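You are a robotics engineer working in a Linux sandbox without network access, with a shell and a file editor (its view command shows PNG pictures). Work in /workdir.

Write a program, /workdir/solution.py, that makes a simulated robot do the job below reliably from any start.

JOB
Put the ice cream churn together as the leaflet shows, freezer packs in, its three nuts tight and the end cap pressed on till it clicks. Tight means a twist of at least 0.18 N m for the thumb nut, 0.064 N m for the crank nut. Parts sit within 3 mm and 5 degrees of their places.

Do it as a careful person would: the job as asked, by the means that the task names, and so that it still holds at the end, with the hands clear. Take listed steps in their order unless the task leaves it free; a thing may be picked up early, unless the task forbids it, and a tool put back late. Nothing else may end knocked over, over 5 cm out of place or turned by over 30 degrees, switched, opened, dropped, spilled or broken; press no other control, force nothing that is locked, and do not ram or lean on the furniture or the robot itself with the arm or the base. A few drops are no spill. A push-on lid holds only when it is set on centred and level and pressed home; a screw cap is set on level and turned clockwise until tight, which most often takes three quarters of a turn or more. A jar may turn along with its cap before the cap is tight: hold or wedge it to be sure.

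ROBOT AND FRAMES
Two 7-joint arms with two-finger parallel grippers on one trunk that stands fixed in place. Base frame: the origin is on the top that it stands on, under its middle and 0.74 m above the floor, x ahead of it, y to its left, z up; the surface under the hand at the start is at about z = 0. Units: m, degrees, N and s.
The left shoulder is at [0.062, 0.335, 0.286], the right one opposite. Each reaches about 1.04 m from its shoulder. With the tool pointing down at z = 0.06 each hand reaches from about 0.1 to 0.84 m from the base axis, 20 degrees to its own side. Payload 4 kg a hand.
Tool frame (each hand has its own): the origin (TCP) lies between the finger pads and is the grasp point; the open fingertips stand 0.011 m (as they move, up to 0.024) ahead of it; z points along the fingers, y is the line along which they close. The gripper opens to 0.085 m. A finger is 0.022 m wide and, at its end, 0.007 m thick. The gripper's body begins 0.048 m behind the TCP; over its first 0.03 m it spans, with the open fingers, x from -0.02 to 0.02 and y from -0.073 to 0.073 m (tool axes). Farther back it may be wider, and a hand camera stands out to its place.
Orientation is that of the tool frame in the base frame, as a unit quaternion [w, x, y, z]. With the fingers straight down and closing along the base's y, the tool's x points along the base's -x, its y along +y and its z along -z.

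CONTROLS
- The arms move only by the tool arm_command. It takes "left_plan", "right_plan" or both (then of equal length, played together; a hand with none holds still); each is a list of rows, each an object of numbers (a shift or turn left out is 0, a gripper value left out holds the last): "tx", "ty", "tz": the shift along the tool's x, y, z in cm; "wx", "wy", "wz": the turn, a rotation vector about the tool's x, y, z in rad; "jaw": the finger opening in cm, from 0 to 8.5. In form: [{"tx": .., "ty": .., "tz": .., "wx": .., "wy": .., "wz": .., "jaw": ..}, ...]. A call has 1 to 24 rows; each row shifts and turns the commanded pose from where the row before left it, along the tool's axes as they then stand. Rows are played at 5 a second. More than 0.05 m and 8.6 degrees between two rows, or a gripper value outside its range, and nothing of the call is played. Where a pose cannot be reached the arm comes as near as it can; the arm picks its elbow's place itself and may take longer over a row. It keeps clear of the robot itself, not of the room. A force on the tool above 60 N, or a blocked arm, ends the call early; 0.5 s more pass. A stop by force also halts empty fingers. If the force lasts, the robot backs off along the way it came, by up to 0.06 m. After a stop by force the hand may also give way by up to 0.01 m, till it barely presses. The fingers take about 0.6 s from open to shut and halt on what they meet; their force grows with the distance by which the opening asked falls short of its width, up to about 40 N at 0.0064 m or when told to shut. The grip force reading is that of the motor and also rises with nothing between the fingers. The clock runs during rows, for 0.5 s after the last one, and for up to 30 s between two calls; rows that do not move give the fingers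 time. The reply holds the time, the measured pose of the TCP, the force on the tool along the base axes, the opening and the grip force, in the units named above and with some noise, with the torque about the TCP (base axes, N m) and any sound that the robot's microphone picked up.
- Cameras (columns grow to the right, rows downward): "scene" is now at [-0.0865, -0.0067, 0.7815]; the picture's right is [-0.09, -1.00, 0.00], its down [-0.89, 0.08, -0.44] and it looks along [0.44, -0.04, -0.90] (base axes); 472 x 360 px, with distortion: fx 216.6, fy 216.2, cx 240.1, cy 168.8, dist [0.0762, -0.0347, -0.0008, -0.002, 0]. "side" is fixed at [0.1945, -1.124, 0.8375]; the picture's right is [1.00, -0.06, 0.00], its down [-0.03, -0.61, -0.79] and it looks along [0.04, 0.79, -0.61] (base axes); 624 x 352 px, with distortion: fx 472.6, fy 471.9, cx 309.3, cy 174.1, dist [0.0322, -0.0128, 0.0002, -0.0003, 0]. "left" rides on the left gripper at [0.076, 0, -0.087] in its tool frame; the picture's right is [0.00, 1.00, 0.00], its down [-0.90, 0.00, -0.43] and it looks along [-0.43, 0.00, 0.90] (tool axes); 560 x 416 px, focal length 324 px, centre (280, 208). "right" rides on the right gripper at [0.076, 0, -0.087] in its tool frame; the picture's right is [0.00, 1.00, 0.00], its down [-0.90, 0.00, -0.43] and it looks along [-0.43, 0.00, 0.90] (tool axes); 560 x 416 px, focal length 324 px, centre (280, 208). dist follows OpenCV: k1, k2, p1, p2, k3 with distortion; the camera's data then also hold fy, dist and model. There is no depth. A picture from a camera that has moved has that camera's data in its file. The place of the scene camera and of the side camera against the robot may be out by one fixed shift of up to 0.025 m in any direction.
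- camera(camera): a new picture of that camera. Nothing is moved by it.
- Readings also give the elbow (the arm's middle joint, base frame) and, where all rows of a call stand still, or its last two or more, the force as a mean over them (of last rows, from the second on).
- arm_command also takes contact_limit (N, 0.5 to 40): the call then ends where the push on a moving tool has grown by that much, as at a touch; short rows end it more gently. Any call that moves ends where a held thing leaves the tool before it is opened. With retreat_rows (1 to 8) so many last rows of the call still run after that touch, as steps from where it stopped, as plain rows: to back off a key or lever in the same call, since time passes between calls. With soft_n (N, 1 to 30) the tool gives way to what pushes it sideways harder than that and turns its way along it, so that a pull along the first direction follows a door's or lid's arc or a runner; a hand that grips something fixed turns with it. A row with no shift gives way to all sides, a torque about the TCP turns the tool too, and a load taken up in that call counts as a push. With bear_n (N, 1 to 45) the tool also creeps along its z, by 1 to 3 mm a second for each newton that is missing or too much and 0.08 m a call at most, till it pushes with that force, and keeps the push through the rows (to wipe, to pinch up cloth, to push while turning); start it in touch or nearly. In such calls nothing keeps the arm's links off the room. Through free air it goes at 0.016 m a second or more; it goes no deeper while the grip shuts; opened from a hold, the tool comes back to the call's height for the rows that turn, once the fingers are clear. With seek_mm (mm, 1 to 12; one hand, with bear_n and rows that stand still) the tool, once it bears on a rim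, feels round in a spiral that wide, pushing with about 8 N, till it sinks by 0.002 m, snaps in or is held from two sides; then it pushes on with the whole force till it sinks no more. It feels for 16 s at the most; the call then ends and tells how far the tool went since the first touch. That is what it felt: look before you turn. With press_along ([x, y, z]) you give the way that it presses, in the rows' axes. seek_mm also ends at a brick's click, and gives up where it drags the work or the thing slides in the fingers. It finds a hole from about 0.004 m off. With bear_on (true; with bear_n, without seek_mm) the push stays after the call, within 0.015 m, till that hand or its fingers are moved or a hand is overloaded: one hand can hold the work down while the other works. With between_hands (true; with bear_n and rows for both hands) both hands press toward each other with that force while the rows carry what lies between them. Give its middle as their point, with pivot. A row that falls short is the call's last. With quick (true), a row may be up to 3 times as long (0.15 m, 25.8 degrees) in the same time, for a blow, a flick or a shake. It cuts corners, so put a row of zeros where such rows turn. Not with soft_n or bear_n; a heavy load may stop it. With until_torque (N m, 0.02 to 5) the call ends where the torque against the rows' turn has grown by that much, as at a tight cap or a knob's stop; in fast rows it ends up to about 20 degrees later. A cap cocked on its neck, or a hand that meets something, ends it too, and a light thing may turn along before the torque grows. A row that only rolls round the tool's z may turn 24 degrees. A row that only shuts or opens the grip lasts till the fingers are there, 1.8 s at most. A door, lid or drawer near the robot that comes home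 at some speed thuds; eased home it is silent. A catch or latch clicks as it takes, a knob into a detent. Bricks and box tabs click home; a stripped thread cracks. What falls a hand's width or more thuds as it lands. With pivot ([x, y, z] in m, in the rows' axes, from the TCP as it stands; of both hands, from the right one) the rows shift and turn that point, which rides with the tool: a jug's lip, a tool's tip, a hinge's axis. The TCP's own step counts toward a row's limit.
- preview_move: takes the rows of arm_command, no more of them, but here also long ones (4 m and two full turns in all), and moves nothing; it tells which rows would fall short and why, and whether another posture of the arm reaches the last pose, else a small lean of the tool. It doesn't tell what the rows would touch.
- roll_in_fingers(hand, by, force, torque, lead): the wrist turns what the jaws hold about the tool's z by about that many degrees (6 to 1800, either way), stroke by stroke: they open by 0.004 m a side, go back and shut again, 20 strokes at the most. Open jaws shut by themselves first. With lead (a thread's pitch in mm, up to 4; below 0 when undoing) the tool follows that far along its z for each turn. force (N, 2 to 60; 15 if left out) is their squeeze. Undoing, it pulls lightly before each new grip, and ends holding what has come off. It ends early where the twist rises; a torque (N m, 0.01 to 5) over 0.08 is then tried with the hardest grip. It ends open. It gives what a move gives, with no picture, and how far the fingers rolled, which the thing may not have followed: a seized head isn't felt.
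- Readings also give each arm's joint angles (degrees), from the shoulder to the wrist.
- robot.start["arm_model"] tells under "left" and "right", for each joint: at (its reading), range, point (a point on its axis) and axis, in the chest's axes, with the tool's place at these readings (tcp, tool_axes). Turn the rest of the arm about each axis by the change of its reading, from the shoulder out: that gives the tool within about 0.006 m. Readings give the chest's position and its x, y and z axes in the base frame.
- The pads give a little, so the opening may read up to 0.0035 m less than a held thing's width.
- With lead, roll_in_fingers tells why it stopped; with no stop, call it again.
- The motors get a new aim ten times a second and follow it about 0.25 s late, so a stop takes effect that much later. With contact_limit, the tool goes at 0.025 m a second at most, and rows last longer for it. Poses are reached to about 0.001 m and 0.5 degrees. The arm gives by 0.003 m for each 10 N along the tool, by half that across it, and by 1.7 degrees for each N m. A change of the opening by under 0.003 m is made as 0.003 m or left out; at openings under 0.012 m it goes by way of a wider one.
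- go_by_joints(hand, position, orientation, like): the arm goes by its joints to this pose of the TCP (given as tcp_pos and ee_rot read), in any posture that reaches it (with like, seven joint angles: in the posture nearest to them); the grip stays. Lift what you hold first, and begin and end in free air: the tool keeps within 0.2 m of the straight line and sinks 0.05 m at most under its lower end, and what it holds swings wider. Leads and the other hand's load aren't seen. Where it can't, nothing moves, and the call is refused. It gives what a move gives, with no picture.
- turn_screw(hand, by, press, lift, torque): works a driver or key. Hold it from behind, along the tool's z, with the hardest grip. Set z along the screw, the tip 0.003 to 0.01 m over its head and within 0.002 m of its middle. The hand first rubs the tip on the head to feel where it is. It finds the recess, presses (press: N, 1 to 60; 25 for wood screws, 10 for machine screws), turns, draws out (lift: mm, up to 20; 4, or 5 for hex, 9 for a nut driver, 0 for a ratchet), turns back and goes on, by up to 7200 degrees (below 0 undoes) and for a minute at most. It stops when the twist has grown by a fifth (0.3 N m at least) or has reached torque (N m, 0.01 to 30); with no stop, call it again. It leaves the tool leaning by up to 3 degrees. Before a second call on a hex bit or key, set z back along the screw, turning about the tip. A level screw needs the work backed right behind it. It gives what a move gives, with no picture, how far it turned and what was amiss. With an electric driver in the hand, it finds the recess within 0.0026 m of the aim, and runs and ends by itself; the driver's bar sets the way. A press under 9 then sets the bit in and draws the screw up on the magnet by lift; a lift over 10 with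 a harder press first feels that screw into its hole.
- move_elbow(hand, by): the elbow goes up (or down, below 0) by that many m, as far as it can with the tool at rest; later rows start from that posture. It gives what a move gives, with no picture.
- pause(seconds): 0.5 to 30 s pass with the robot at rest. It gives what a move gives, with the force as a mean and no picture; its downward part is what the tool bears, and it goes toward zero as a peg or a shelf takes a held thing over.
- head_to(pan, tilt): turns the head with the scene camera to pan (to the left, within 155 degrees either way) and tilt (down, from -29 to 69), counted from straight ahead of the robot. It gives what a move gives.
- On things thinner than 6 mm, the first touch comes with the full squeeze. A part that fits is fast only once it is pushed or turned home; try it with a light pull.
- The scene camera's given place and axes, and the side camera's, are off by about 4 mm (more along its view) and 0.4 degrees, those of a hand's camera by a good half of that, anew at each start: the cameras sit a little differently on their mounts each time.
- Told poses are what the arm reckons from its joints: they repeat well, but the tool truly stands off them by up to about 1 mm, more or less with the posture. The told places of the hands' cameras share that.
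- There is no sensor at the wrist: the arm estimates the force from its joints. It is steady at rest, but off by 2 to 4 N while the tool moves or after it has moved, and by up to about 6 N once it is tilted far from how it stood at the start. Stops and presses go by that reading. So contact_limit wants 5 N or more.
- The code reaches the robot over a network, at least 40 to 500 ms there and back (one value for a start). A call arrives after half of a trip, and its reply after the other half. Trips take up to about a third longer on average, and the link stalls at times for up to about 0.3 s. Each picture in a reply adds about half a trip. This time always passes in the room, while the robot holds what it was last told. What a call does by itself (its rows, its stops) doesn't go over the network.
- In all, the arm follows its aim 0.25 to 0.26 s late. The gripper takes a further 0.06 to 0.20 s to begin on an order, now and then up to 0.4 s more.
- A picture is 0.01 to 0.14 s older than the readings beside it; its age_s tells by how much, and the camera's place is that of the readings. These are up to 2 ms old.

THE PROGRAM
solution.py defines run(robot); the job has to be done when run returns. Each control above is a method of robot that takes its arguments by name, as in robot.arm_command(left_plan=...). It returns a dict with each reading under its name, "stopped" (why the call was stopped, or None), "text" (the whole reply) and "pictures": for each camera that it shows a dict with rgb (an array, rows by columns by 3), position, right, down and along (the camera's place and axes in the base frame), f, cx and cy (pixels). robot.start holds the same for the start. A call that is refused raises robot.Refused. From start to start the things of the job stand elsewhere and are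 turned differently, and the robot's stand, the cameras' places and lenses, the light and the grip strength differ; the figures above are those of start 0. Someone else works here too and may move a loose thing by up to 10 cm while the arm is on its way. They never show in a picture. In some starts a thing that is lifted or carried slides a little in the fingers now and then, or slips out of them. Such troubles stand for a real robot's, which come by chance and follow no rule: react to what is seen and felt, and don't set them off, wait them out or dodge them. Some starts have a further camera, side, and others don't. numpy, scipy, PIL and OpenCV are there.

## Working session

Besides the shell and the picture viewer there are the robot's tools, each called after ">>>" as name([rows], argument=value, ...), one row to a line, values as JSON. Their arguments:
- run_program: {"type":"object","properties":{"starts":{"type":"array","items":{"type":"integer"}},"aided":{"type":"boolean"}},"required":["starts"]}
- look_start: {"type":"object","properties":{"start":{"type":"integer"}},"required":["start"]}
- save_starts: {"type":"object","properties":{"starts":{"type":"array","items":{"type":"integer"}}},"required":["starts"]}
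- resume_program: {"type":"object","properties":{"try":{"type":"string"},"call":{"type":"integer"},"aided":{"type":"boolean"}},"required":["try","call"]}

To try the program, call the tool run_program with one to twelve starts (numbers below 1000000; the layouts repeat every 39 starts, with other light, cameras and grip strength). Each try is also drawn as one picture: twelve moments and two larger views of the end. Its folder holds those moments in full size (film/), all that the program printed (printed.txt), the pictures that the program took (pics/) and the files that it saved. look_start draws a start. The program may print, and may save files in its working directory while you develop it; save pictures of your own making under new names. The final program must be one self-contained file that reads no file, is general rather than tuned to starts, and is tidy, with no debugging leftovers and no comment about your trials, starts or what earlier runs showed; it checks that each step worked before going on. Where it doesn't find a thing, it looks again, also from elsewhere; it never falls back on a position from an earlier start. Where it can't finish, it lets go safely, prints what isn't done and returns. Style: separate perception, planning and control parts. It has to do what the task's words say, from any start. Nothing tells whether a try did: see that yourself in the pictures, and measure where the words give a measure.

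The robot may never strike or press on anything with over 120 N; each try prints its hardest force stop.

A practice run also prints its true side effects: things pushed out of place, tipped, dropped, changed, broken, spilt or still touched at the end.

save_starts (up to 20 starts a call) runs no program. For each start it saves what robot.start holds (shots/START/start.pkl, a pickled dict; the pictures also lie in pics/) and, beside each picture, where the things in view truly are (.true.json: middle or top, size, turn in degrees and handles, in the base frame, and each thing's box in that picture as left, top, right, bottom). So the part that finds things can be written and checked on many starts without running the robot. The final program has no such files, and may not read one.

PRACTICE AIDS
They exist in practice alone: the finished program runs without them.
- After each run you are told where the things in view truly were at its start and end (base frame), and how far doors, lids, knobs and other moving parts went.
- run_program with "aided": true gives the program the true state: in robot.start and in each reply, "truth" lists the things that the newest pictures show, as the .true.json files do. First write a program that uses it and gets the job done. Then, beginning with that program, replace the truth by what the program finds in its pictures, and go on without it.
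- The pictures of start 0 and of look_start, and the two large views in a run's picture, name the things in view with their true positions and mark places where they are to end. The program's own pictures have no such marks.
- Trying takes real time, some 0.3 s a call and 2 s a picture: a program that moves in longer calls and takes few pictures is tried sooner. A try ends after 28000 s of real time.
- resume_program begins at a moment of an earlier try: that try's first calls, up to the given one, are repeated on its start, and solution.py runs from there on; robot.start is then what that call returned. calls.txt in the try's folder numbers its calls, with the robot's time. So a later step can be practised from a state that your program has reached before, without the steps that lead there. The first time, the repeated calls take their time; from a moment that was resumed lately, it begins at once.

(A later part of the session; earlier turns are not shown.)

>>> run_program(starts=[237,241,244,247,255,260], aided=true)

```text
start 237: the program ran to its end; ended at 1476 s after 748 calls; force stops 0; side effects: none; picture: runs/038_start237/film.png
truly, at the start (base frame, m): churn tub middle [0.294, 0.26, 0.084], turned -83.0 degrees; cream can middle [0.441, 0.626, 0.067], turned -156.0 degrees; dasher shaft middle [0.466, 0.451, 0.101], turned -92.0 degrees; paddle middle [0.24, -0.01, 0.022], turned -45.0 degrees; paddle middle [0.34, -0.01, 0.022], turned -45.0 degrees; paddle middle [0.44, -0.01, 0.022], turned -45.0 degrees; can lid middle [0.061, 0.479, 0.011], turned 137.0 degrees; freezer pack middle [0.224, 0.458, 0.063], turned -92.0 degrees; freezer pack middle [0.284, 0.457, 0.063], turned -92.0 degrees; freezer pack middle [0.346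, 0.625, 0.063], turned 96.0 degrees; freezer pack middle [0.404, 0.453, 0.063], turned -92.0 degrees; bridge middle [0.34, 0.085, 0.022], turned 0.0 degrees; bushing middle [0.457, -0.156, 0.017], turned -155.0 degrees; crank middle [0.386, -0.121, 0.04], turned 45.0 degrees; crank grip middle [0.468, -0.101, 0.031], turned 69.0 degrees; thumb nut middle [0.22, 0.659, 0.015], turned -166.0 degrees
truly, at the end (base frame, m): churn tub middle [0.296, 0.258, 0.084], turned -82.0 degrees; cream can middle [0.305, 0.253, 0.069], turned 70.0 degrees; dasher shaft middle [0.467, 0.282, 0.034], turned -71.0 degrees; paddle middle [0.484, 0.282, 0.039], turned 73.0 degrees; paddle middle [0.457, 0.282, 0.031], turned 73.0 degrees; paddle middle [0.411, 0.231, 0.014], turned 118.0 degrees; can lid middle [0.333, 0.304, 0.068], turned 146.0 degrees; freezer pack middle [0.412, 0.601, 0.063], turned -60.0 degrees; freezer pack middle [0.39, 0.427, 0.033], turned -76.0 degrees; freezer pack middle [0.26, 0.209, 0.067], turned -37.0 degrees; freezer pack middle [0.242, 0.315, 0.136], turned -141.0 degrees; bridge middle [0.34, 0.085, 0.022], turned 0.0 degrees; bushing middle [0.457, -0.156, 0.017], turned -155.0 degrees; crank middle [0.386, -0.121, 0.04], turned 45.0 degrees; crank grip middle [0.468, -0.101, 0.031], turned 69.0 degrees; thumb nut middle [0.22, 0.659, 0.015], turned -166.0 degrees
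given up 5 paddle
given up 6 lid
given up 7 freezer pack
given up 9 freezer pack
Stopped, because carrier lost. Not fitted: freezer pack, freezer pack, bridge, thumb nut, thumb nut, bushing, crank, crank grip, crank nut, end cap.
19 troubles

start 241: the program ran to its end; ended at 1195 s after 607 calls; force stops 0; side effects: none; picture: runs/038_start241/film.png
truly, at the start (base frame, m): churn tub middle [0.289, 0.11, 0.084], turned -90.0 degrees; cream can middle [0.415, 0.5, 0.067], turned 94.0 degrees; dasher shaft middle [0.462, 0.3, 0.101], turned -90.0 degrees; paddle middle [0.193, -0.154, 0.022], turned -40.0 degrees; paddle middle [0.349, -0.148, 0.022], turned -157.0 degrees; paddle middle [0.445, -0.312, 0.022], turned -27.0 degrees; can lid middle [0.043, 0.443, 0.011], turned 93.0 degrees; freezer pack middle [0.22, 0.3, 0.063], turned -90.0 degrees; freezer pack middle [0.428, 0.225, 0.055], turned 147.0 degrees; freezer pack middle [0.409, 0.387, 0.063], turned 141.0 degrees; freezer pack middle [0.4, 0.3, 0.063], turned -90.0 degrees; bridge middle [0.34, -0.065, 0.022], turned 0.0 degrees; bushing middle [0.225, -0.235, 0.017], turned -90.0 degrees; crank middle [0.481, -0.202, 0.04], turned -115.0 degrees; crank grip middle [0.341, -0.348, 0.011], turned 178.0 degrees; thumb nut middle [0.225, 0.5, 0.015], turned -90.0 degrees
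truly, at the end (base frame, m): churn tub middle [0.289, 0.11, 0.084], turned -90.0 degrees; cream can middle [0.286, 0.111, 0.073], turned 18.0 degrees; dasher shaft middle [0.284, 0.112, 0.109], turned -148.0 degrees; paddle middle [0.284, 0.112, 0.107], turned 122.0 degrees; paddle middle [0.286, 0.111, 0.051], turned -153.0 degrees; paddle middle [0.285, 0.112, 0.079], turned 35.0 degrees; can lid middle [0.282, 0.112, 0.137], turned 7.0 degrees; freezer pack middle [0.245, 0.067, 0.067], turned -44.0 degrees; freezer pack middle [0.339, 0.099, 0.064], turned -126.0 degrees; freezer pack middle [0.475, 0.334, 0.029], turned 55.0 degrees; freezer pack middle [0.532, 0.581, 0.055], turned -60.0 degrees; bridge middle [0.34, -0.065, 0.022], turned 0.0 degrees; bushing middle [0.225, -0.235, 0.017], turned -90.0 degrees; crank middle [0.481, -0.202, 0.04], turned -115.0 degrees; crank grip middle [0.341, -0.348, 0.011], turned 178.0 degrees; thumb nut middle [0.225, 0.5, 0.015], turned -90.0 degrees
given up 7 freezer pack
given up 9 freezer pack
Stopped, because carrier lost. Not fitted: freezer pack, freezer pack, bridge, thumb nut, thumb nut, bushing, crank, crank grip, crank nut, end cap.
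14 troubles

start 244: the program ran to its end; ended at 1148 s after 490 calls; force stops 0; side effects: none; picture: runs/038_start244/film.png
truly, at the start (base frame, m): churn tub middle [0.27, -0.137, 0.084], turned -87.0 degrees; cream can middle [0.461, 0.235, 0.067], turned -4.0 degrees; dasher shaft middle [0.462, 0.05, 0.101], turned -90.0 degrees; paddle middle [0.194, -0.419, 0.021], turned -154.0 degrees; paddle middle [0.35, -0.418, 0.022], turned -44.0 degrees; paddle middle [0.469, -0.464, 0.022], turned -29.0 degrees; can lid middle [0.048, 0.126, 0.011], turned -75.0 degrees; freezer pack middle [0.22, 0.05, 0.063], turned -90.0 degrees; freezer pack middle [0.387, 0.115, 0.063], turned -39.0 degrees; freezer pack middle [0.463, -0.072, 0.027], turned 101.0 degrees; freezer pack middle [0.323, 0.169, 0.063], turned 108.0 degrees; bridge middle [0.348, -0.323, 0.022], turned 1.0 degrees; bushing middle [0.421, -0.547, 0.017], turned 76.0 degrees; crank middle [0.374, -0.546, 0.04], turned 98.0 degrees; crank grip middle [0.317, -0.53, 0.031], turned 106.0 degrees; thumb nut middle [0.225, 0.25, 0.015], turned -90.0 degrees
truly, at the end (base frame, m): churn tub middle [0.27, -0.136, 0.084], turned -87.0 degrees; cream can middle [0.27, -0.137, 0.071], turned 13.0 degrees; dasher shaft middle [0.27, -0.137, 0.107], turned -117.0 degrees; paddle middle [0.27, -0.137, 0.105], turned -26.0 degrees; paddle middle [0.27, -0.137, 0.077], turned 63.0 degrees; paddle middle [0.27, -0.138, 0.049], turned 63.0 degrees; can lid middle [0.271, -0.136, 0.135], turned -86.0 degrees; freezer pack middle [0.223, -0.095, 0.067], turned -133.0 degrees; freezer pack middle [0.316, -0.178, 0.067], turned 48.0 degrees; freezer pack middle [0.535, 0.041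, 0.052], turned -91.0 degrees; freezer pack middle [0.229, -0.183, 0.067], turned 137.0 degrees; bridge middle [0.344, -0.225, 0.004], turned 9.0 degrees; bushing middle [0.421, -0.547, 0.017], turned 76.0 degrees; crank middle [0.374, -0.546, 0.04], turned 98.0 degrees; crank grip middle [0.317, -0.53, 0.031], turned 106.0 degrees; thumb nut middle [0.225, 0.25, 0.015], turned -90.0 degrees
given up 10 freezer pack
given up 11 bridge
Stopped, because carrier lost. Not fitted: bridge, thumb nut, thumb nut, bushing, crank, crank grip, crank nut, end cap.
8 troubles

start 247: the program ran to its end; ended at 1178 s after 461 calls; force stops 0; side effects: none; picture: runs/038_start247/film.png
truly, at the start (base frame, m): churn tub middle [0.268, -0.044, 0.084], turned -163.0 degrees; cream can middle [0.394, 0.302, 0.067], turned 19.0 degrees; dasher shaft middle [0.462, 0.15, 0.101], turned -90.0 degrees; paddle middle [0.227, -0.325, 0.022], turned -45.0 degrees; paddle middle [0.327, -0.325, 0.022], turned -45.0 degrees; paddle middle [0.466, -0.362, 0.022], turned 92.0 degrees; can lid middle [0.271, 0.247, 0.019], turned 8.0 degrees; freezer pack middle [0.22, 0.15, 0.063], turned -90.0 degrees; freezer pack middle [0.28, 0.15, 0.063], turned -90.0 degrees; freezer pack middle [0.477, 0.026, 0.027], turned -86.0 degrees; freezer pack middle [0.414, 0.206, 0.063], turned 11.0 degrees; bridge middle [0.327, -0.23, 0.022], turned 0.0 degrees; bushing middle [0.212, -0.4, 0.017], turned -90.0 degrees; crank middle [0.306, -0.412, 0.04], turned 0.0 degrees; crank grip middle [0.353, -0.459, 0.031], turned 133.0 degrees; thumb nut middle [0.172, 0.346, 0.007], turned -125.0 degrees
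truly, at the end (base frame, m): churn tub middle [0.268, -0.044, 0.084], turned -163.0 degrees; cream can middle [0.268, -0.045, 0.071], turned -40.0 degrees; dasher shaft middle [0.268, -0.044, 0.107], turned -158.0 degrees; paddle middle [0.269, -0.044, 0.049], turned -70.0 degrees; paddle middle [0.269, -0.044, 0.105], turned 22.0 degrees; paddle middle [0.268, -0.044, 0.077], turned -158.0 degrees; can lid middle [0.268, -0.045, 0.135], turned -4.0 degrees; freezer pack middle [0.323, -0.074, 0.067], turned -118.0 degrees; freezer pack middle [0.212, -0.016, 0.067], turned 62.0 degrees; freezer pack middle [0.297, 0.01, 0.067], turned -28.0 degrees; freezer pack middle [0.239, -0.099, 0.067], turned -28.0 degrees; bridge middle [0.304, -0.145, 0.004], turned 5.0 degrees; bushing middle [0.212, -0.4, 0.017], turned -90.0 degrees; crank middle [0.306, -0.412, 0.04], turned 0.0 degrees; crank grip middle [0.353, -0.459, 0.031], turned 133.0 degrees; thumb nut middle [0.172, 0.346, 0.007], turned -125.0 degrees
given up 11 bridge
Stopped, because carrier lost. Not fitted: bridge, thumb nut, thumb nut, bushing, crank, crank grip, crank nut, end cap.
10 troubles

start 255: the program ran to its end; ended at 3627 s after 1478 calls; force stops 0; side effects: none; picture: runs/038_start255/film.png
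truly, at the start (base frame, m): churn tub middle [0.299, -0.034, 0.084], turned -93.0 degrees; cream can middle [0.501, 0.285, 0.066], turned -2.0 degrees; dasher shaft middle [0.462, 0.15, 0.101], turned -90.0 degrees; paddle middle [0.179, -0.304, 0.02], turned -140.0 degrees; paddle middle [0.399, -0.294, 0.022], turned -90.0 degrees; paddle middle [0.497, -0.361, 0.021], turned -81.0 degrees; can lid middle [0.172, 0.245, 0.017], turned 104.0 degrees; freezer pack middle [0.22, 0.15, 0.063], turned -90.0 degrees; freezer pack middle [0.454, 0.072, 0.055], turned -6.0 degrees; freezer pack middle [0.339, 0.254, 0.063], turned 119.0 degrees; freezer pack middle [0.394, 0.344, 0.063], turned -84.0 degrees; bridge middle [0.34, -0.215, 0.022], turned 0.0 degrees; bushing middle [0.282, -0.33, 0.017], turned -118.0 degrees; crank middle [0.319, -0.397, 0.04], turned 0.0 degrees; crank grip middle [0.197, -0.478, 0.023], turned 126.0 degrees; thumb nut middle [0.225, 0.35, 0.015], turned -90.0 degrees
truly, at the end (base frame, m): 
given up 6 lid
25 troubles

start 260: the program ran to its end; ended at 3416 s after 1239 calls; force stops 0; side effects: ch bridge was dropped, not set down; ch crank was dropped, not set down; ch ice3 was dropped, not set down; picture: runs/038_start260/film.png
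truly, at the start (base frame, m): churn tub middle [0.28, -0.141, 0.084], turned -172.0 degrees; cream can middle [0.428, 0.211, 0.067], turned 80.0 degrees; dasher shaft middle [0.448, 0.036, 0.101], turned -91.0 degrees; paddle middle [0.213, -0.4, 0.022], turned 34.0 degrees; paddle middle [0.34, -0.41, 0.022], turned -45.0 degrees; paddle middle [0.503, -0.421, 0.02], turned 54.0 degrees; can lid middle [0.268, 0.148, 0.019], turned -91.0 degrees; freezer pack middle [0.206, 0.039, 0.063], turned -91.0 degrees; freezer pack middle [0.556, 0.112, 0.027], turned 167.0 degrees; freezer pack middle [0.389, 0.116, 0.063], turned -157.0 degrees; freezer pack middle [0.386, 0.037, 0.063], turned -91.0 degrees; bridge middle [0.34, -0.315, 0.022], turned 0.0 degrees; bushing middle [0.225, -0.485, 0.017], turned -90.0 degrees; crank middle [0.319, -0.497, 0.04], turned 0.0 degrees; crank grip middle [0.451, -0.515, 0.031], turned -15.0 degrees; thumb nut middle [0.076, 0.169, 0.007], turned -25.0 degrees
truly, at the end (base frame, m): churn tub middle [0.28, -0.141, 0.084], turned -171.0 degrees; cream can middle [0.28, -0.142, 0.071], turned 83.0 degrees; dasher shaft middle [0.281, -0.14, 0.107], turned -114.0 degrees; paddle middle [0.28, -0.14, 0.105], turned 63.0 degrees; paddle middle [0.28, -0.14, 0.077], turned -116.0 degrees; paddle middle [0.28, -0.141, 0.049], turned 64.0 degrees; can lid middle [0.283, 0.108, 0.026], turned -89.0 degrees; freezer pack middle [0.231, -0.104, 0.067], turned 54.0 degrees; freezer pack middle [0.331, -0.177, 0.067], turned 54.0 degrees; freezer pack middle [0.317, -0.092, 0.067], turned 143.0 degrees; freezer pack middle [0.244, -0.191, 0.067], turned -37.0 degrees; bridge middle [0.28, -0.14, 0.153], turned 9.0 degrees; bushing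 middle [0.281, -0.139, 0.158], turned -51.0 degrees; crank middle [0.296, -0.107, 0.198], turned 66.0 degrees; crank grip middle [0.31, -0.075, 0.195], turned 32.0 degrees; thumb nut middle [0.383, -0.125, 0.169], turned -150.0 degrees
given up 6 lid
26 troubles
```

```bash
cd /workdir; for r in runs/038_*; do echo "-- $r"; grep "DROP\|TROUBLE\|found\|GIVEN\|hold None" $r/log.txt | grep -v "let fall\|refused a move" | sed -E 's/TROUBLE [0-9]+ /T /; s/\.[0-9]+ / /g; s/tilt [0-9.]+e-0[0-9]/tilt 0/; s/freezer //; s/^ +//' | cut -c1-75 | paste -sd'|' ; done
```

```text
-- runs/038_start237
DROP paddle [383 187 211.2] tilt 0.154|found v24 paddle [410 231 14.6] tilt 179 0.758|plan left [410 231 14.6] pitch -20 hold None cost 5 to [452 274 28.6] tilt |plan left [410 232 14.4] pitch -20 hold None cost 5 to [453 275 28.4] tilt |T v63 the paddle is nowhere to be seen|GIVEN UP paddle|DROP lid [81 505 249.1] tilt 2.04|found v65 lid [79 509 11.0] tilt 0 0.951|DROP lid [98 510 249.4] tilt 0.725|found v68 lid [95 511 11.0] tilt 0 0.93|T v72 the lid is not in its place|T v103 the lid is nowhere to be seen|GIVEN UP lid|DROP pack [357 544 254.5] tilt 0.237|found v108 pack [357 544 62.8] tilt 0 0.7|T v112 the pack does not go into its place|T v117 the pack does not go into its place|T v121 the pack slipped out of the fingers|T v152 the pack is nowhere to be seen|GIVEN UP pack|DROP pack [267 -204 115.8] tilt 0.107|found v160 pack [267 -204 54.8] tilt 0 0.729|T v164 the pack does not go into its place|T v169 the pack does not go into its place|T v169 the pack slipped out of the fingers|found v173 pack [388 426 30.8] tilt 88 0.787|T v177 the pack does not go into its place|T v182 the pack does not go into its place|T v187 the pack does not go into its place|GIVEN UP pack|T v187 carrier lost
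-- runs/038_start241
DROP paddle [259 -34 212.4] tilt 0.249|found v26 paddle [251 -14 17.8] tilt 9 0.835|DROP paddle [177 -92 142.1] tilt 0.279|found v36 paddle [73 -88 14.0] tilt 0 0.864|DROP lid [536 436 206.5] tilt 0.0946|found v46 lid [532 437 11.9] tilt 0 0.94|DROP lid [481 302 196.1] tilt 0.19|found v51 lid [479 308 30.6] tilt 20 0.881|DROP pack [329 171 282.3] tilt 0.355|T v88 the pack is nowhere to be seen|GIVEN UP pack|DROP pack [420 307 216.5] tilt 0.191|found v96 pack [474 334 18.0] tilt 89 0.686|T v100 the pack does not go into its place|T v105 the pack does not go into its place|T v110 the pack does not go into its place|T v115 the pack does not go into its place|T v120 the pack does not go into its place|T v125 the pack does not go into its place|GIVEN UP pack|T v125 carrier lost
-- runs/038_start244
DROP pack [371 90 253.3] tilt 0.125|found v38 pack [301 129 34.5] tilt 90 0.72|DROP pack [509 25 173.7] tilt 0.323|found v79 pack [532 40 47.2] tilt 40 0.431|T v86 the pack is not where it was|T v118 the pack is nowhere to be seen|GIVEN UP pack|DROP bridge [350 -319 204.4] tilt 0.0188|found v122 bridge [344 -235 4.0] tilt 0 0.817|plan right [344 -235 4.0] pitch -20 hold None cost 2 to [344 -215 0.0] tilt|plan right [345 -235 4.0] pitch -20 hold None cost 2 to [345 -215 0.0] tilt|found v127 bridge [344 -224 4.0] tilt 0 0.805|T v127 the bridge cannot be gripped where it lies|found v131 bridge [344 -224 4.0] tilt 0 0.713|T v131 the bridge cannot be gripped where it lies|GIVEN UP bridge|T v131 carrier lost
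-- runs/038_start247
T v25 the right hand missed its grip|DROP pack [279 77 287.9] tilt 0.554|found v37 pack [260 86 16.1] tilt 86 0.685|T v39 the right hand missed its grip|DROP pack [547 159 255.5] tilt 71.4|found v54 pack [451 264 34.8] tilt 90 0.716|REFUSED go_by_joints it found no way there; nothing moved|plan right [260 91 16.2] pitch -20 hold None cost 5 to [351 106 13.3] tilt |REFUSED go_by_joints it found no way there; nothing moved|DROP bridge [309 -153 208.5] tilt 0.236|found v76 bridge [307 -151 4.0] tilt 0 0.801|plan left [307 -151 4.0] pitch -20 hold None cost 5 to [365 -135 0.0] tilt |plan left [308 -150 4.0] pitch -20 hold None cost 6 to [366 -134 0.0] tilt |found v81 bridge [310 -147 4.0] tilt 0 0.812|plan left [310 -147 4.0] pitch -20 hold None cost 7 to [368 -131 0.0] tilt |plan left [311 -146 4.0] pitch -20 hold None cost 7 to [369 -130 0.0] tilt |found v86 bridge [303 -146 4.0] tilt 0 0.807|plan left [303 -146 4.0] pitch -20 hold None cost 8 to [303 -126 0.0] tilt |T v88 the bridge cannot be gripped where it lies|found v100 bridge [304 -146 4.0] tilt 0 0.717|T v100 the bridge cannot be gripped where it lies|GIVEN UP bridge|T v100 carrier lost
-- runs/038_start255
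DROP paddle [443 -201 219.4] tilt 6.68|found v23 paddle [418 -141 14.0] tilt 0 0.815|DROP lid [224 164 288.3] tilt 6.62|found v37 lid [260 247 18.9] tilt 179 0.879|plan right [260 247 18.9] pitch -20 hold None cost 2 to [226 267 29.9] tilt|plan right [261 247 18.5] pitch -20 hold None cost 2 to [226 267 29.5] tilt|found v42 lid [234 262 18.7] tilt 180 0.879|plan right [234 262 18.7] pitch -20 hold None cost 2 to [174 262 29.7] tilt|plan right [234 262 18.7] pitch -20 hold None cost 1 to [174 262 29.7] tilt|found v46 lid [173 269 14.4] tilt 162 0.887|plan right [173 269 14.4] pitch -20 hold None cost 2 to [164 250 24.9] tilt|plan right [173 270 14.7] pitch 20 hold None cost 2 to [164 250 25.1] tilt |plan right [174 270 14.4] pitch -20 hold None cost 2 to [165 250 24.9] tilt|found v51 lid [172 260 10.9] tilt 180 0.893|plan right [172 260 10.9] pitch 0 hold None cost 0 to [130 218 21.9] tilt 1|plan right [173 261 10.7] pitch 0 hold None cost 0 to [131 218 21.7] tilt 1|found v55 lid [134 223 10.9] tilt 180 0.894|plan right [134 223 10.9] pitch 20 hold None cost 2 to [104 171 21.9] tilt |plan right [134 224 11.5] pitch -20 hold None cost 2 to [104 172 22.5] tilt|plan right [133 223 11.0] pitch -20 hold None cost 2 to [113 188 22.0] tilt|found v60 lid [116 195 10.9] tilt 180 0.896|T v60 the lid could not be stood up|plan right [116 195 10.9] pitch 0 hold None cost -0 to [96 195 21.9] tilt 1|plan right [117 195 11.0] pitch 0 hold None cost -0 to [97 195 22.0] tilt 1|found v64 lid [102 195 10.9] tilt 180 0.898|plan right [102 195 10.9] pitch -20 hold None cost 1 to [107 175 21.9] tilt|plan right [102 195 10.8] pitch -20 hold None cost 1 to [107 176 21.8] tilt|found v69 lid [19 200 10.9] tilt 180 0.892|plan right [19 200 10.9] pitch 40 hold None cost 7 to [14 181 21.9] tilt 18|plan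 right [20 200 10.9] pitch -20 hold None cost 8 to [15 181 21.9] tilt 1|plan right [19 200 10.8] pitch -20 hold None cost 8 to [14 181 21.8] tilt 1|found v73 lid [15 185 10.8] tilt 180 0.889|plan right [15 185 10.8] pitch 20 hold None cost 1 to [1 199 21.8] tilt 180|plan right [15 184 10.8] pitch 20 hold None cost 0 to [1 199 21.8] tilt 180|found v76 lid [8 192 11.0] tilt 179 0.901|plan right [8 192 11.0] pitch 20 hold None cost 1 to [-5 206 22.0] tilt 179|plan right [8 192 10.9] pitch 20 hold None cost 0 to [-5 206 21.9] tilt 180|found v79 lid [2 198 10.9] tilt 180 0.893|T v79 the lid could not be stood up|plan right [2 198 10.9] pitch 20 hold None cost 1 to [-11 212 21.9] tilt 18|plan right [2 198 10.9] pitch 20 hold None cost 0 to [-11 212 21.9] tilt 18|found v82 lid [-3 204 10.9] tilt 180 0.899|plan right [-3 204 10.9] pitch 20 hold None cost 1 to [-17 218 21.9] tilt 1|plan right [-2 204 10.8] pitch 20 hold None cost 0 to [-16 218 21.8] tilt 1|found v85 lid [-9 210 10.9] tilt 179 0.901|plan right [-9 210 10.9] pitch 20 hold None cost 1 to [-23 224 21.9] tilt 1|plan right [-8 210 10.8] pitch 20 hold None cost 0 to [-23 224 21.8] tilt 1|found v87 lid [-16 215 11.0] tilt 0 0.793|plan right [-15 215 10.9] pitch -40 hold None cost 5 to [-29 201 21.9] tilt|plan right [-15 216 11.3] pitch -40 hold None cost 4 to [-29 202 22.3] tilt|found v91 lid [-26 208 11.0] tilt 0 0.807|plan right [-25 209 11.8] pitch -20 hold None cost 4 to [-39 194 22.8] tilt|plan right [-26 209 10.8] pitch -20 hold None cost 4 to [-40 195 21.8] tilt|found v95 lid [-34 204 11.0] tilt 0 0.801|T v95 the lid could not be stood up|T v96 the right hand missed its grip|plan right [-33 204 11.6] pitch -20 hold None cost 1 to [-33 224 22.6] tilt|plan right [-33 204 10.9] pitch -20 hold None cost 1 to [-33 224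 21.9] tilt|found v100 lid [-35 212 11.0] tilt 0 0.801|plan right [-34 212 11.1] pitch -40 hold None cost 2 to [-14 217 22.1] tilt|plan right [-34 212 11.4] pitch -40 hold None cost 2 to [-14 217 22.4] tilt|found v105 lid [-22 215 14.7] tilt 5 0.82|plan right [-22 215 11.2] pitch -20 hold None cost 2 to [-42 210 22.2] tilt|plan right [-23 215 10.9] pitch -20 hold None cost 2 to [-43 210 21.9] tilt|found v109 lid [-32 213 11.0] tilt 0 0.815|plan right [-31 213 11.2] pitch 40 hold None cost 4 to [-41 196 22.2] tilt |plan right [-31 213 10.8] pitch 40 hold None cost 3 to [-41 196 21.8] tilt |found v113 lid [-42 199 11.0] tilt 0 0.825|plan right [-40 200 11.1] pitch -40 hold None cost 2 to [-21 205 22.1] tilt|plan right [-40 199 11.3] pitch -40 hold None cost 2 to [-21 204 22.3] tilt|found v117 lid [-30 203 11.0] tilt 0 0.816|T v117 the lid could not be stood up|plan right [-28 203 11.1] pitch -40 hold None cost 2 to [-9 208 22.1] tilt |plan right [-29 203 11.5] pitch 20 hold None cost 1 to [-39 221 22.5] tilt |found v121 lid [-33 209 11.0] tilt 0 0.801|plan right [-32 209 11.2] pitch -20 hold None cost 6 to [-46 195 22.2] tilt|plan right [-32 209 10.9] pitch -20 hold None cost 5 to [-46 195 21.9] tilt|found v126 lid [-39 204 10.8] tilt 180 0.898|plan right [-39 204 10.8] pitch -40 hold None cost 5 to [-25 190 21.8] tilt|plan right [-39 205 11.4] pitch -40 hold None cost 5 to [-25 190 22.4] tilt|found v129 lid [-31 196 15.0] tilt 4 0.82|plan right [-31 197 11.0] pitch -40 hold None cost 2 to [-12 202 22.0] tilt|plan right [-31 197 11.3] pitch -40 hold None cost 2 to [-12 202 22.3] tilt|found v134 lid [-19 200 10.9] tilt 179 0.897|plan right [-19 200 10.9] pitch 20 hold None cost 1 to [-33 214 21.9] tilt |plan right [-18 200 10.8] pitch 20 hold None cost 0 to [-32 215 21.8] tilt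 |found v136 lid [-26 206 11.0] tilt 0 0.807|T v136 the lid could not be stood up|GIVEN UP lid|DROP pack [338 196 248.4] tilt 0.235|found v144 pack [312 274 34.4] tilt 89 0.754|DROP pack [434 107 197.4] tilt 0.257|found v152 pack [475 21 10.0] tilt 90 0.767|REFUSED go_by_joints it found no way there; nothing moved|DROP thumb nut [393 269 93.1] tilt 0.147|found v177 thumb nut [407 262 20.9] tilt 90 0.726|DROP thumb nut [385 381 43.4] tilt 0.114|found v182 thumb nut [387 415 7.0] tilt 180 0.891|REFUSED go_by_joints it found no way there; nothing moved|DROP bushing [291 -312 117.8] tilt 0.115|found v201 bushing [290 -312 17.0] tilt 0 0.88|DROP bushing [316 -164 212.0] tilt 0.109|found v206 bushing [265 -170 9.0] tilt 0 0.811|T v210 the right hand missed its grip|plan left [265 -170 9.0] pitch -20 hold None cost 7 to [206 -170 18.0] tilt|plan left [266 -170 9.3] pitch -20 hold None cost 7 to [206 -170 18.3] tilt|found v218 bushing [215 -163 9.0] tilt 180 0.875|DROP crank [347 -345 203.1] tilt 0.341|found v232 crank [319 -293 17.6] tilt 90 0.786|DROP crank [329 -344 80.0] tilt 85|found v237 crank [337 -365 16.6] tilt 95 0.807|DROP crank grip [205 -476 261.9] tilt 0.893|found v248 crank grip [254 -429 30.5] tilt 0 0.691|DROP crank grip [335 -344 264.4] tilt 5.48|found v252 crank grip [525 -437 11.9] tilt 88 0.774|REFUSED go_by_joints it found no way there; nothing moved|DROP crank nut [299 -555 43.6] tilt 0.116|found v269 crank nut [299 -556 8.7] tilt 0 0.855|DROP end cap [421 -292 105.0] tilt 0.431|found v278 end cap [421 -292 15.1] tilt 0 0.797|DROP end cap [425 -215 162.9] tilt 0.413|found v283 end cap [425 -215 15.1] tilt 0 0.824
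-- runs/038_start260
DROP paddle [328 -234 234.6] tilt 0.237|found v27 paddle [388 -221 14.0] tilt 0 0.786|T v35 the lid slipped out of the fingers|found v39 lid [269 149 19.0] tilt 0 0.912|DROP lid [283 108 184.5] tilt 0.23|found v44 lid [283 110 25.6] tilt 9 0.894|T v45 the right hand missed its grip|T v47 the right hand missed its grip|T v49 the right hand missed its grip|T v51 the right hand missed its grip|T v57 the left hand missed its grip|GIVEN UP lid|DROP pack [356 -60 283.1] tilt 0.2|found v69 pack [412 -63 26.8] tilt 90 0.752|REFUSED go_by_joints it found no way there; nothing moved|DROP pack [565 135 111.4] tilt 89.9|found v81 pack [565 139 26.7] tilt 89 0.777|DROP bridge [331 -270 187.0] tilt 0.465|found v93 bridge [332 -256 4.0] tilt 0 0.834|plan left [332 -256 4.0] pitch 0 hold None cost 1 to [313 -262 0.0] tilt 0 |plan left [332 -257 4.0] pitch 0 hold None cost 1 to [312 -262 0.0] tilt 0 |found v98 bridge [332 -256 4.0] tilt 0 0.843|plan left [332 -256 4.0] pitch 0 hold None cost 1 to [313 -261 0.0] tilt 0 |plan left [332 -257 4.0] pitch 0 hold None cost 1 to [313 -262 0.0] tilt 0 |found v103 bridge [332 -256 4.0] tilt 0 0.842|plan right [332 -256 4.0] pitch -20 hold None cost 2 to [315 -266 0.0] tilt|plan right [332 -258 4.0] pitch -20 hold None cost 1 to [312 -263 0.0] tilt|plan right [332 -258 4.0] pitch -20 hold None cost 1 to [312 -263 0.0] tilt|found v108 bridge [332 -256 4.0] tilt 0 0.811|plan right [332 -256 4.0] pitch -20 hold None cost 1 to [312 -261 0.0] tilt|plan right [332 -257 4.0] pitch -20 hold None cost 1 to [313 -263 0.0] tilt|found v113 bridge [332 -256 4.0] tilt 0 0.799|plan right [332 -256 4.0] pitch -20 hold None cost 1 to [313 -261 0.0] tilt|plan right [332 -258 4.0] pitch -20 hold None cost 1 to [312 -263 0.0] tilt|found v118 bridge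 [332 -256 4.0] tilt 0 0.814|T v118 the bridge could not be stood up|plan right [332 -256 4.0] pitch -20 hold None cost 1 to [312 -261 0.0] tilt|plan right [332 -258 4.0] pitch -20 hold None cost 1 to [312 -264 0.0] tilt|found v123 bridge [331 -257 4.0] tilt 0 0.808|plan right [331 -257 4.0] pitch -20 hold None cost 1 to [312 -263 0.0] tilt|plan right [331 -260 4.0] pitch 0 hold None cost -0 to [311 -260 0.0] tilt |plan right [331 -260 4.0] pitch 0 hold None cost -0 to [311 -260 0.0] tilt |found v129 bridge [320 -258 4.0] tilt 0 0.81|plan right [320 -258 4.0] pitch 0 hold None cost 0 to [260 -258 0.0] tilt 0|plan right [320 -260 4.0] pitch 0 hold None cost 0 to [260 -260 0.0] tilt 0|found v133 bridge [292 -257 4.0] tilt 0 0.831|plan right [292 -257 4.0] pitch -20 hold None cost 2 to [232 -257 0.0] tilt|plan right [293 -259 4.0] pitch -20 hold None cost 1 to [233 -259 0.0] tilt|found v137 bridge [246 -253 4.0] tilt 0 0.826|plan right [246 -253 4.0] pitch -20 hold None cost 3 to [206 -253 0.0] tilt|plan right [247 -256 4.0] pitch -20 hold None cost 2 to [207 -256 0.0] tilt|found v141 bridge [221 -254 4.0] tilt 0 0.818|T v141 the bridge could not be stood up|plan right [222 -256 7.7] pitch -40 hold None cost 5 to [162 -256 3.7] tilt|plan right [221 -256 7.6] pitch -40 hold None cost 7 to [161 -257 3.7] tilt|plan right [221 -256 7.1] pitch -40 hold None cost 7 to [161 -256 3.1] tilt|T v150 the bridge is hard to make out|plan right [221 -256 7.1] pitch -40 hold None cost 7 to [161 -256 3.2] tilt|DROP thumb nut [330 151 100.3] tilt 0.248|found v164 thumb nut [328 152 15.0] tilt 0 0.874|T v178 the crank slipped out of the fingers|found v182 crank [314 -499 40.0] tilt 0 0.829|DROP crank [370 -355 197.4] tilt 0.307|found v188 crank [392 -368 40.0] tilt 0 0.833|DROP crank [390 -311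 205.4] tilt 0.207|found v193 crank [379 -176 32.0] tilt 0 0.786|DROP crank grip [474 -422 247.9] tilt 0.136|found v203 crank grip [475 -422 30.5] tilt 0 0.568|T v214 the end cap slipped out of the fingers|found v218 end cap [521 -544 7.3] tilt 180 0.78|REFUSED go_by_joints it found no way there; nothing moved|DROP end cap [627 -522 50.3] tilt 149|found v227 end cap [614 -449 7.1] tilt 0 0.644|T v233 the end cap sits askew in the hand|DROP end cap [190 139 84.5] tilt 150|found v242 end cap [205 126 16.8] tilt 89 0.714|T v248 the end cap slipped out of the fingers|found v252 end cap [155 169 7.1] tilt 180 0.823
```

```bash
cd /workdir; cat build.sh; wc -l src/*.py; ls runs | tail -20; ls tmp | head -50
```

```text
#!/bin/bash
cd /workdir; cat src/*.py "$@" > solution.py
    18 src/00_head.py
   231 src/10_geometry.py
    58 src/20_shapes.py
   211 src/25_parts.py
   194 src/30_fit.py
    43 src/35_mount.py
   256 src/40_find.py
   296 src/45_scene.py
    74 src/50_kinematics.py
   206 src/55_space.py
   507 src/60_grasp.py
   183 src/70_arm.py
   300 src/75_worker.py
   389 src/80_job.py
  2966 total
035_start242
036_start16
037_start273
037_start277
037_start280
037_start282
037_start288
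037_start290
037_start291
037_start297
037_start301
037_start303
037_start306
037_start311
038_start237
038_start241
038_start244
038_start247
038_start255
038_start260
a.txt
allt.pkl
b.txt
chk.py
ends.pkl
flat.pkl
found0.pkl
found1.pkl
found12.pkl
found16.pkl
found19.pkl
found21.pkl
found24.pkl
found29.pkl
found30.pkl
found38.pkl
found4.pkl
found5.pkl
found7.pkl
found9.pkl
l.txt
log.txt
m.png
m2.png
mA.txt
mB.txt
ma.txt
mb.txt
mk.txt
mock
ra.txt
rb.txt
resume.txt
scenes.pkl
scenes0.png
scenes1.png
scenes2.png
scenes3.png
src_017
src_018
src_019
src_026
src_027
src_030
src_031
src_032
src_037
src_old
wedged.pkl
```

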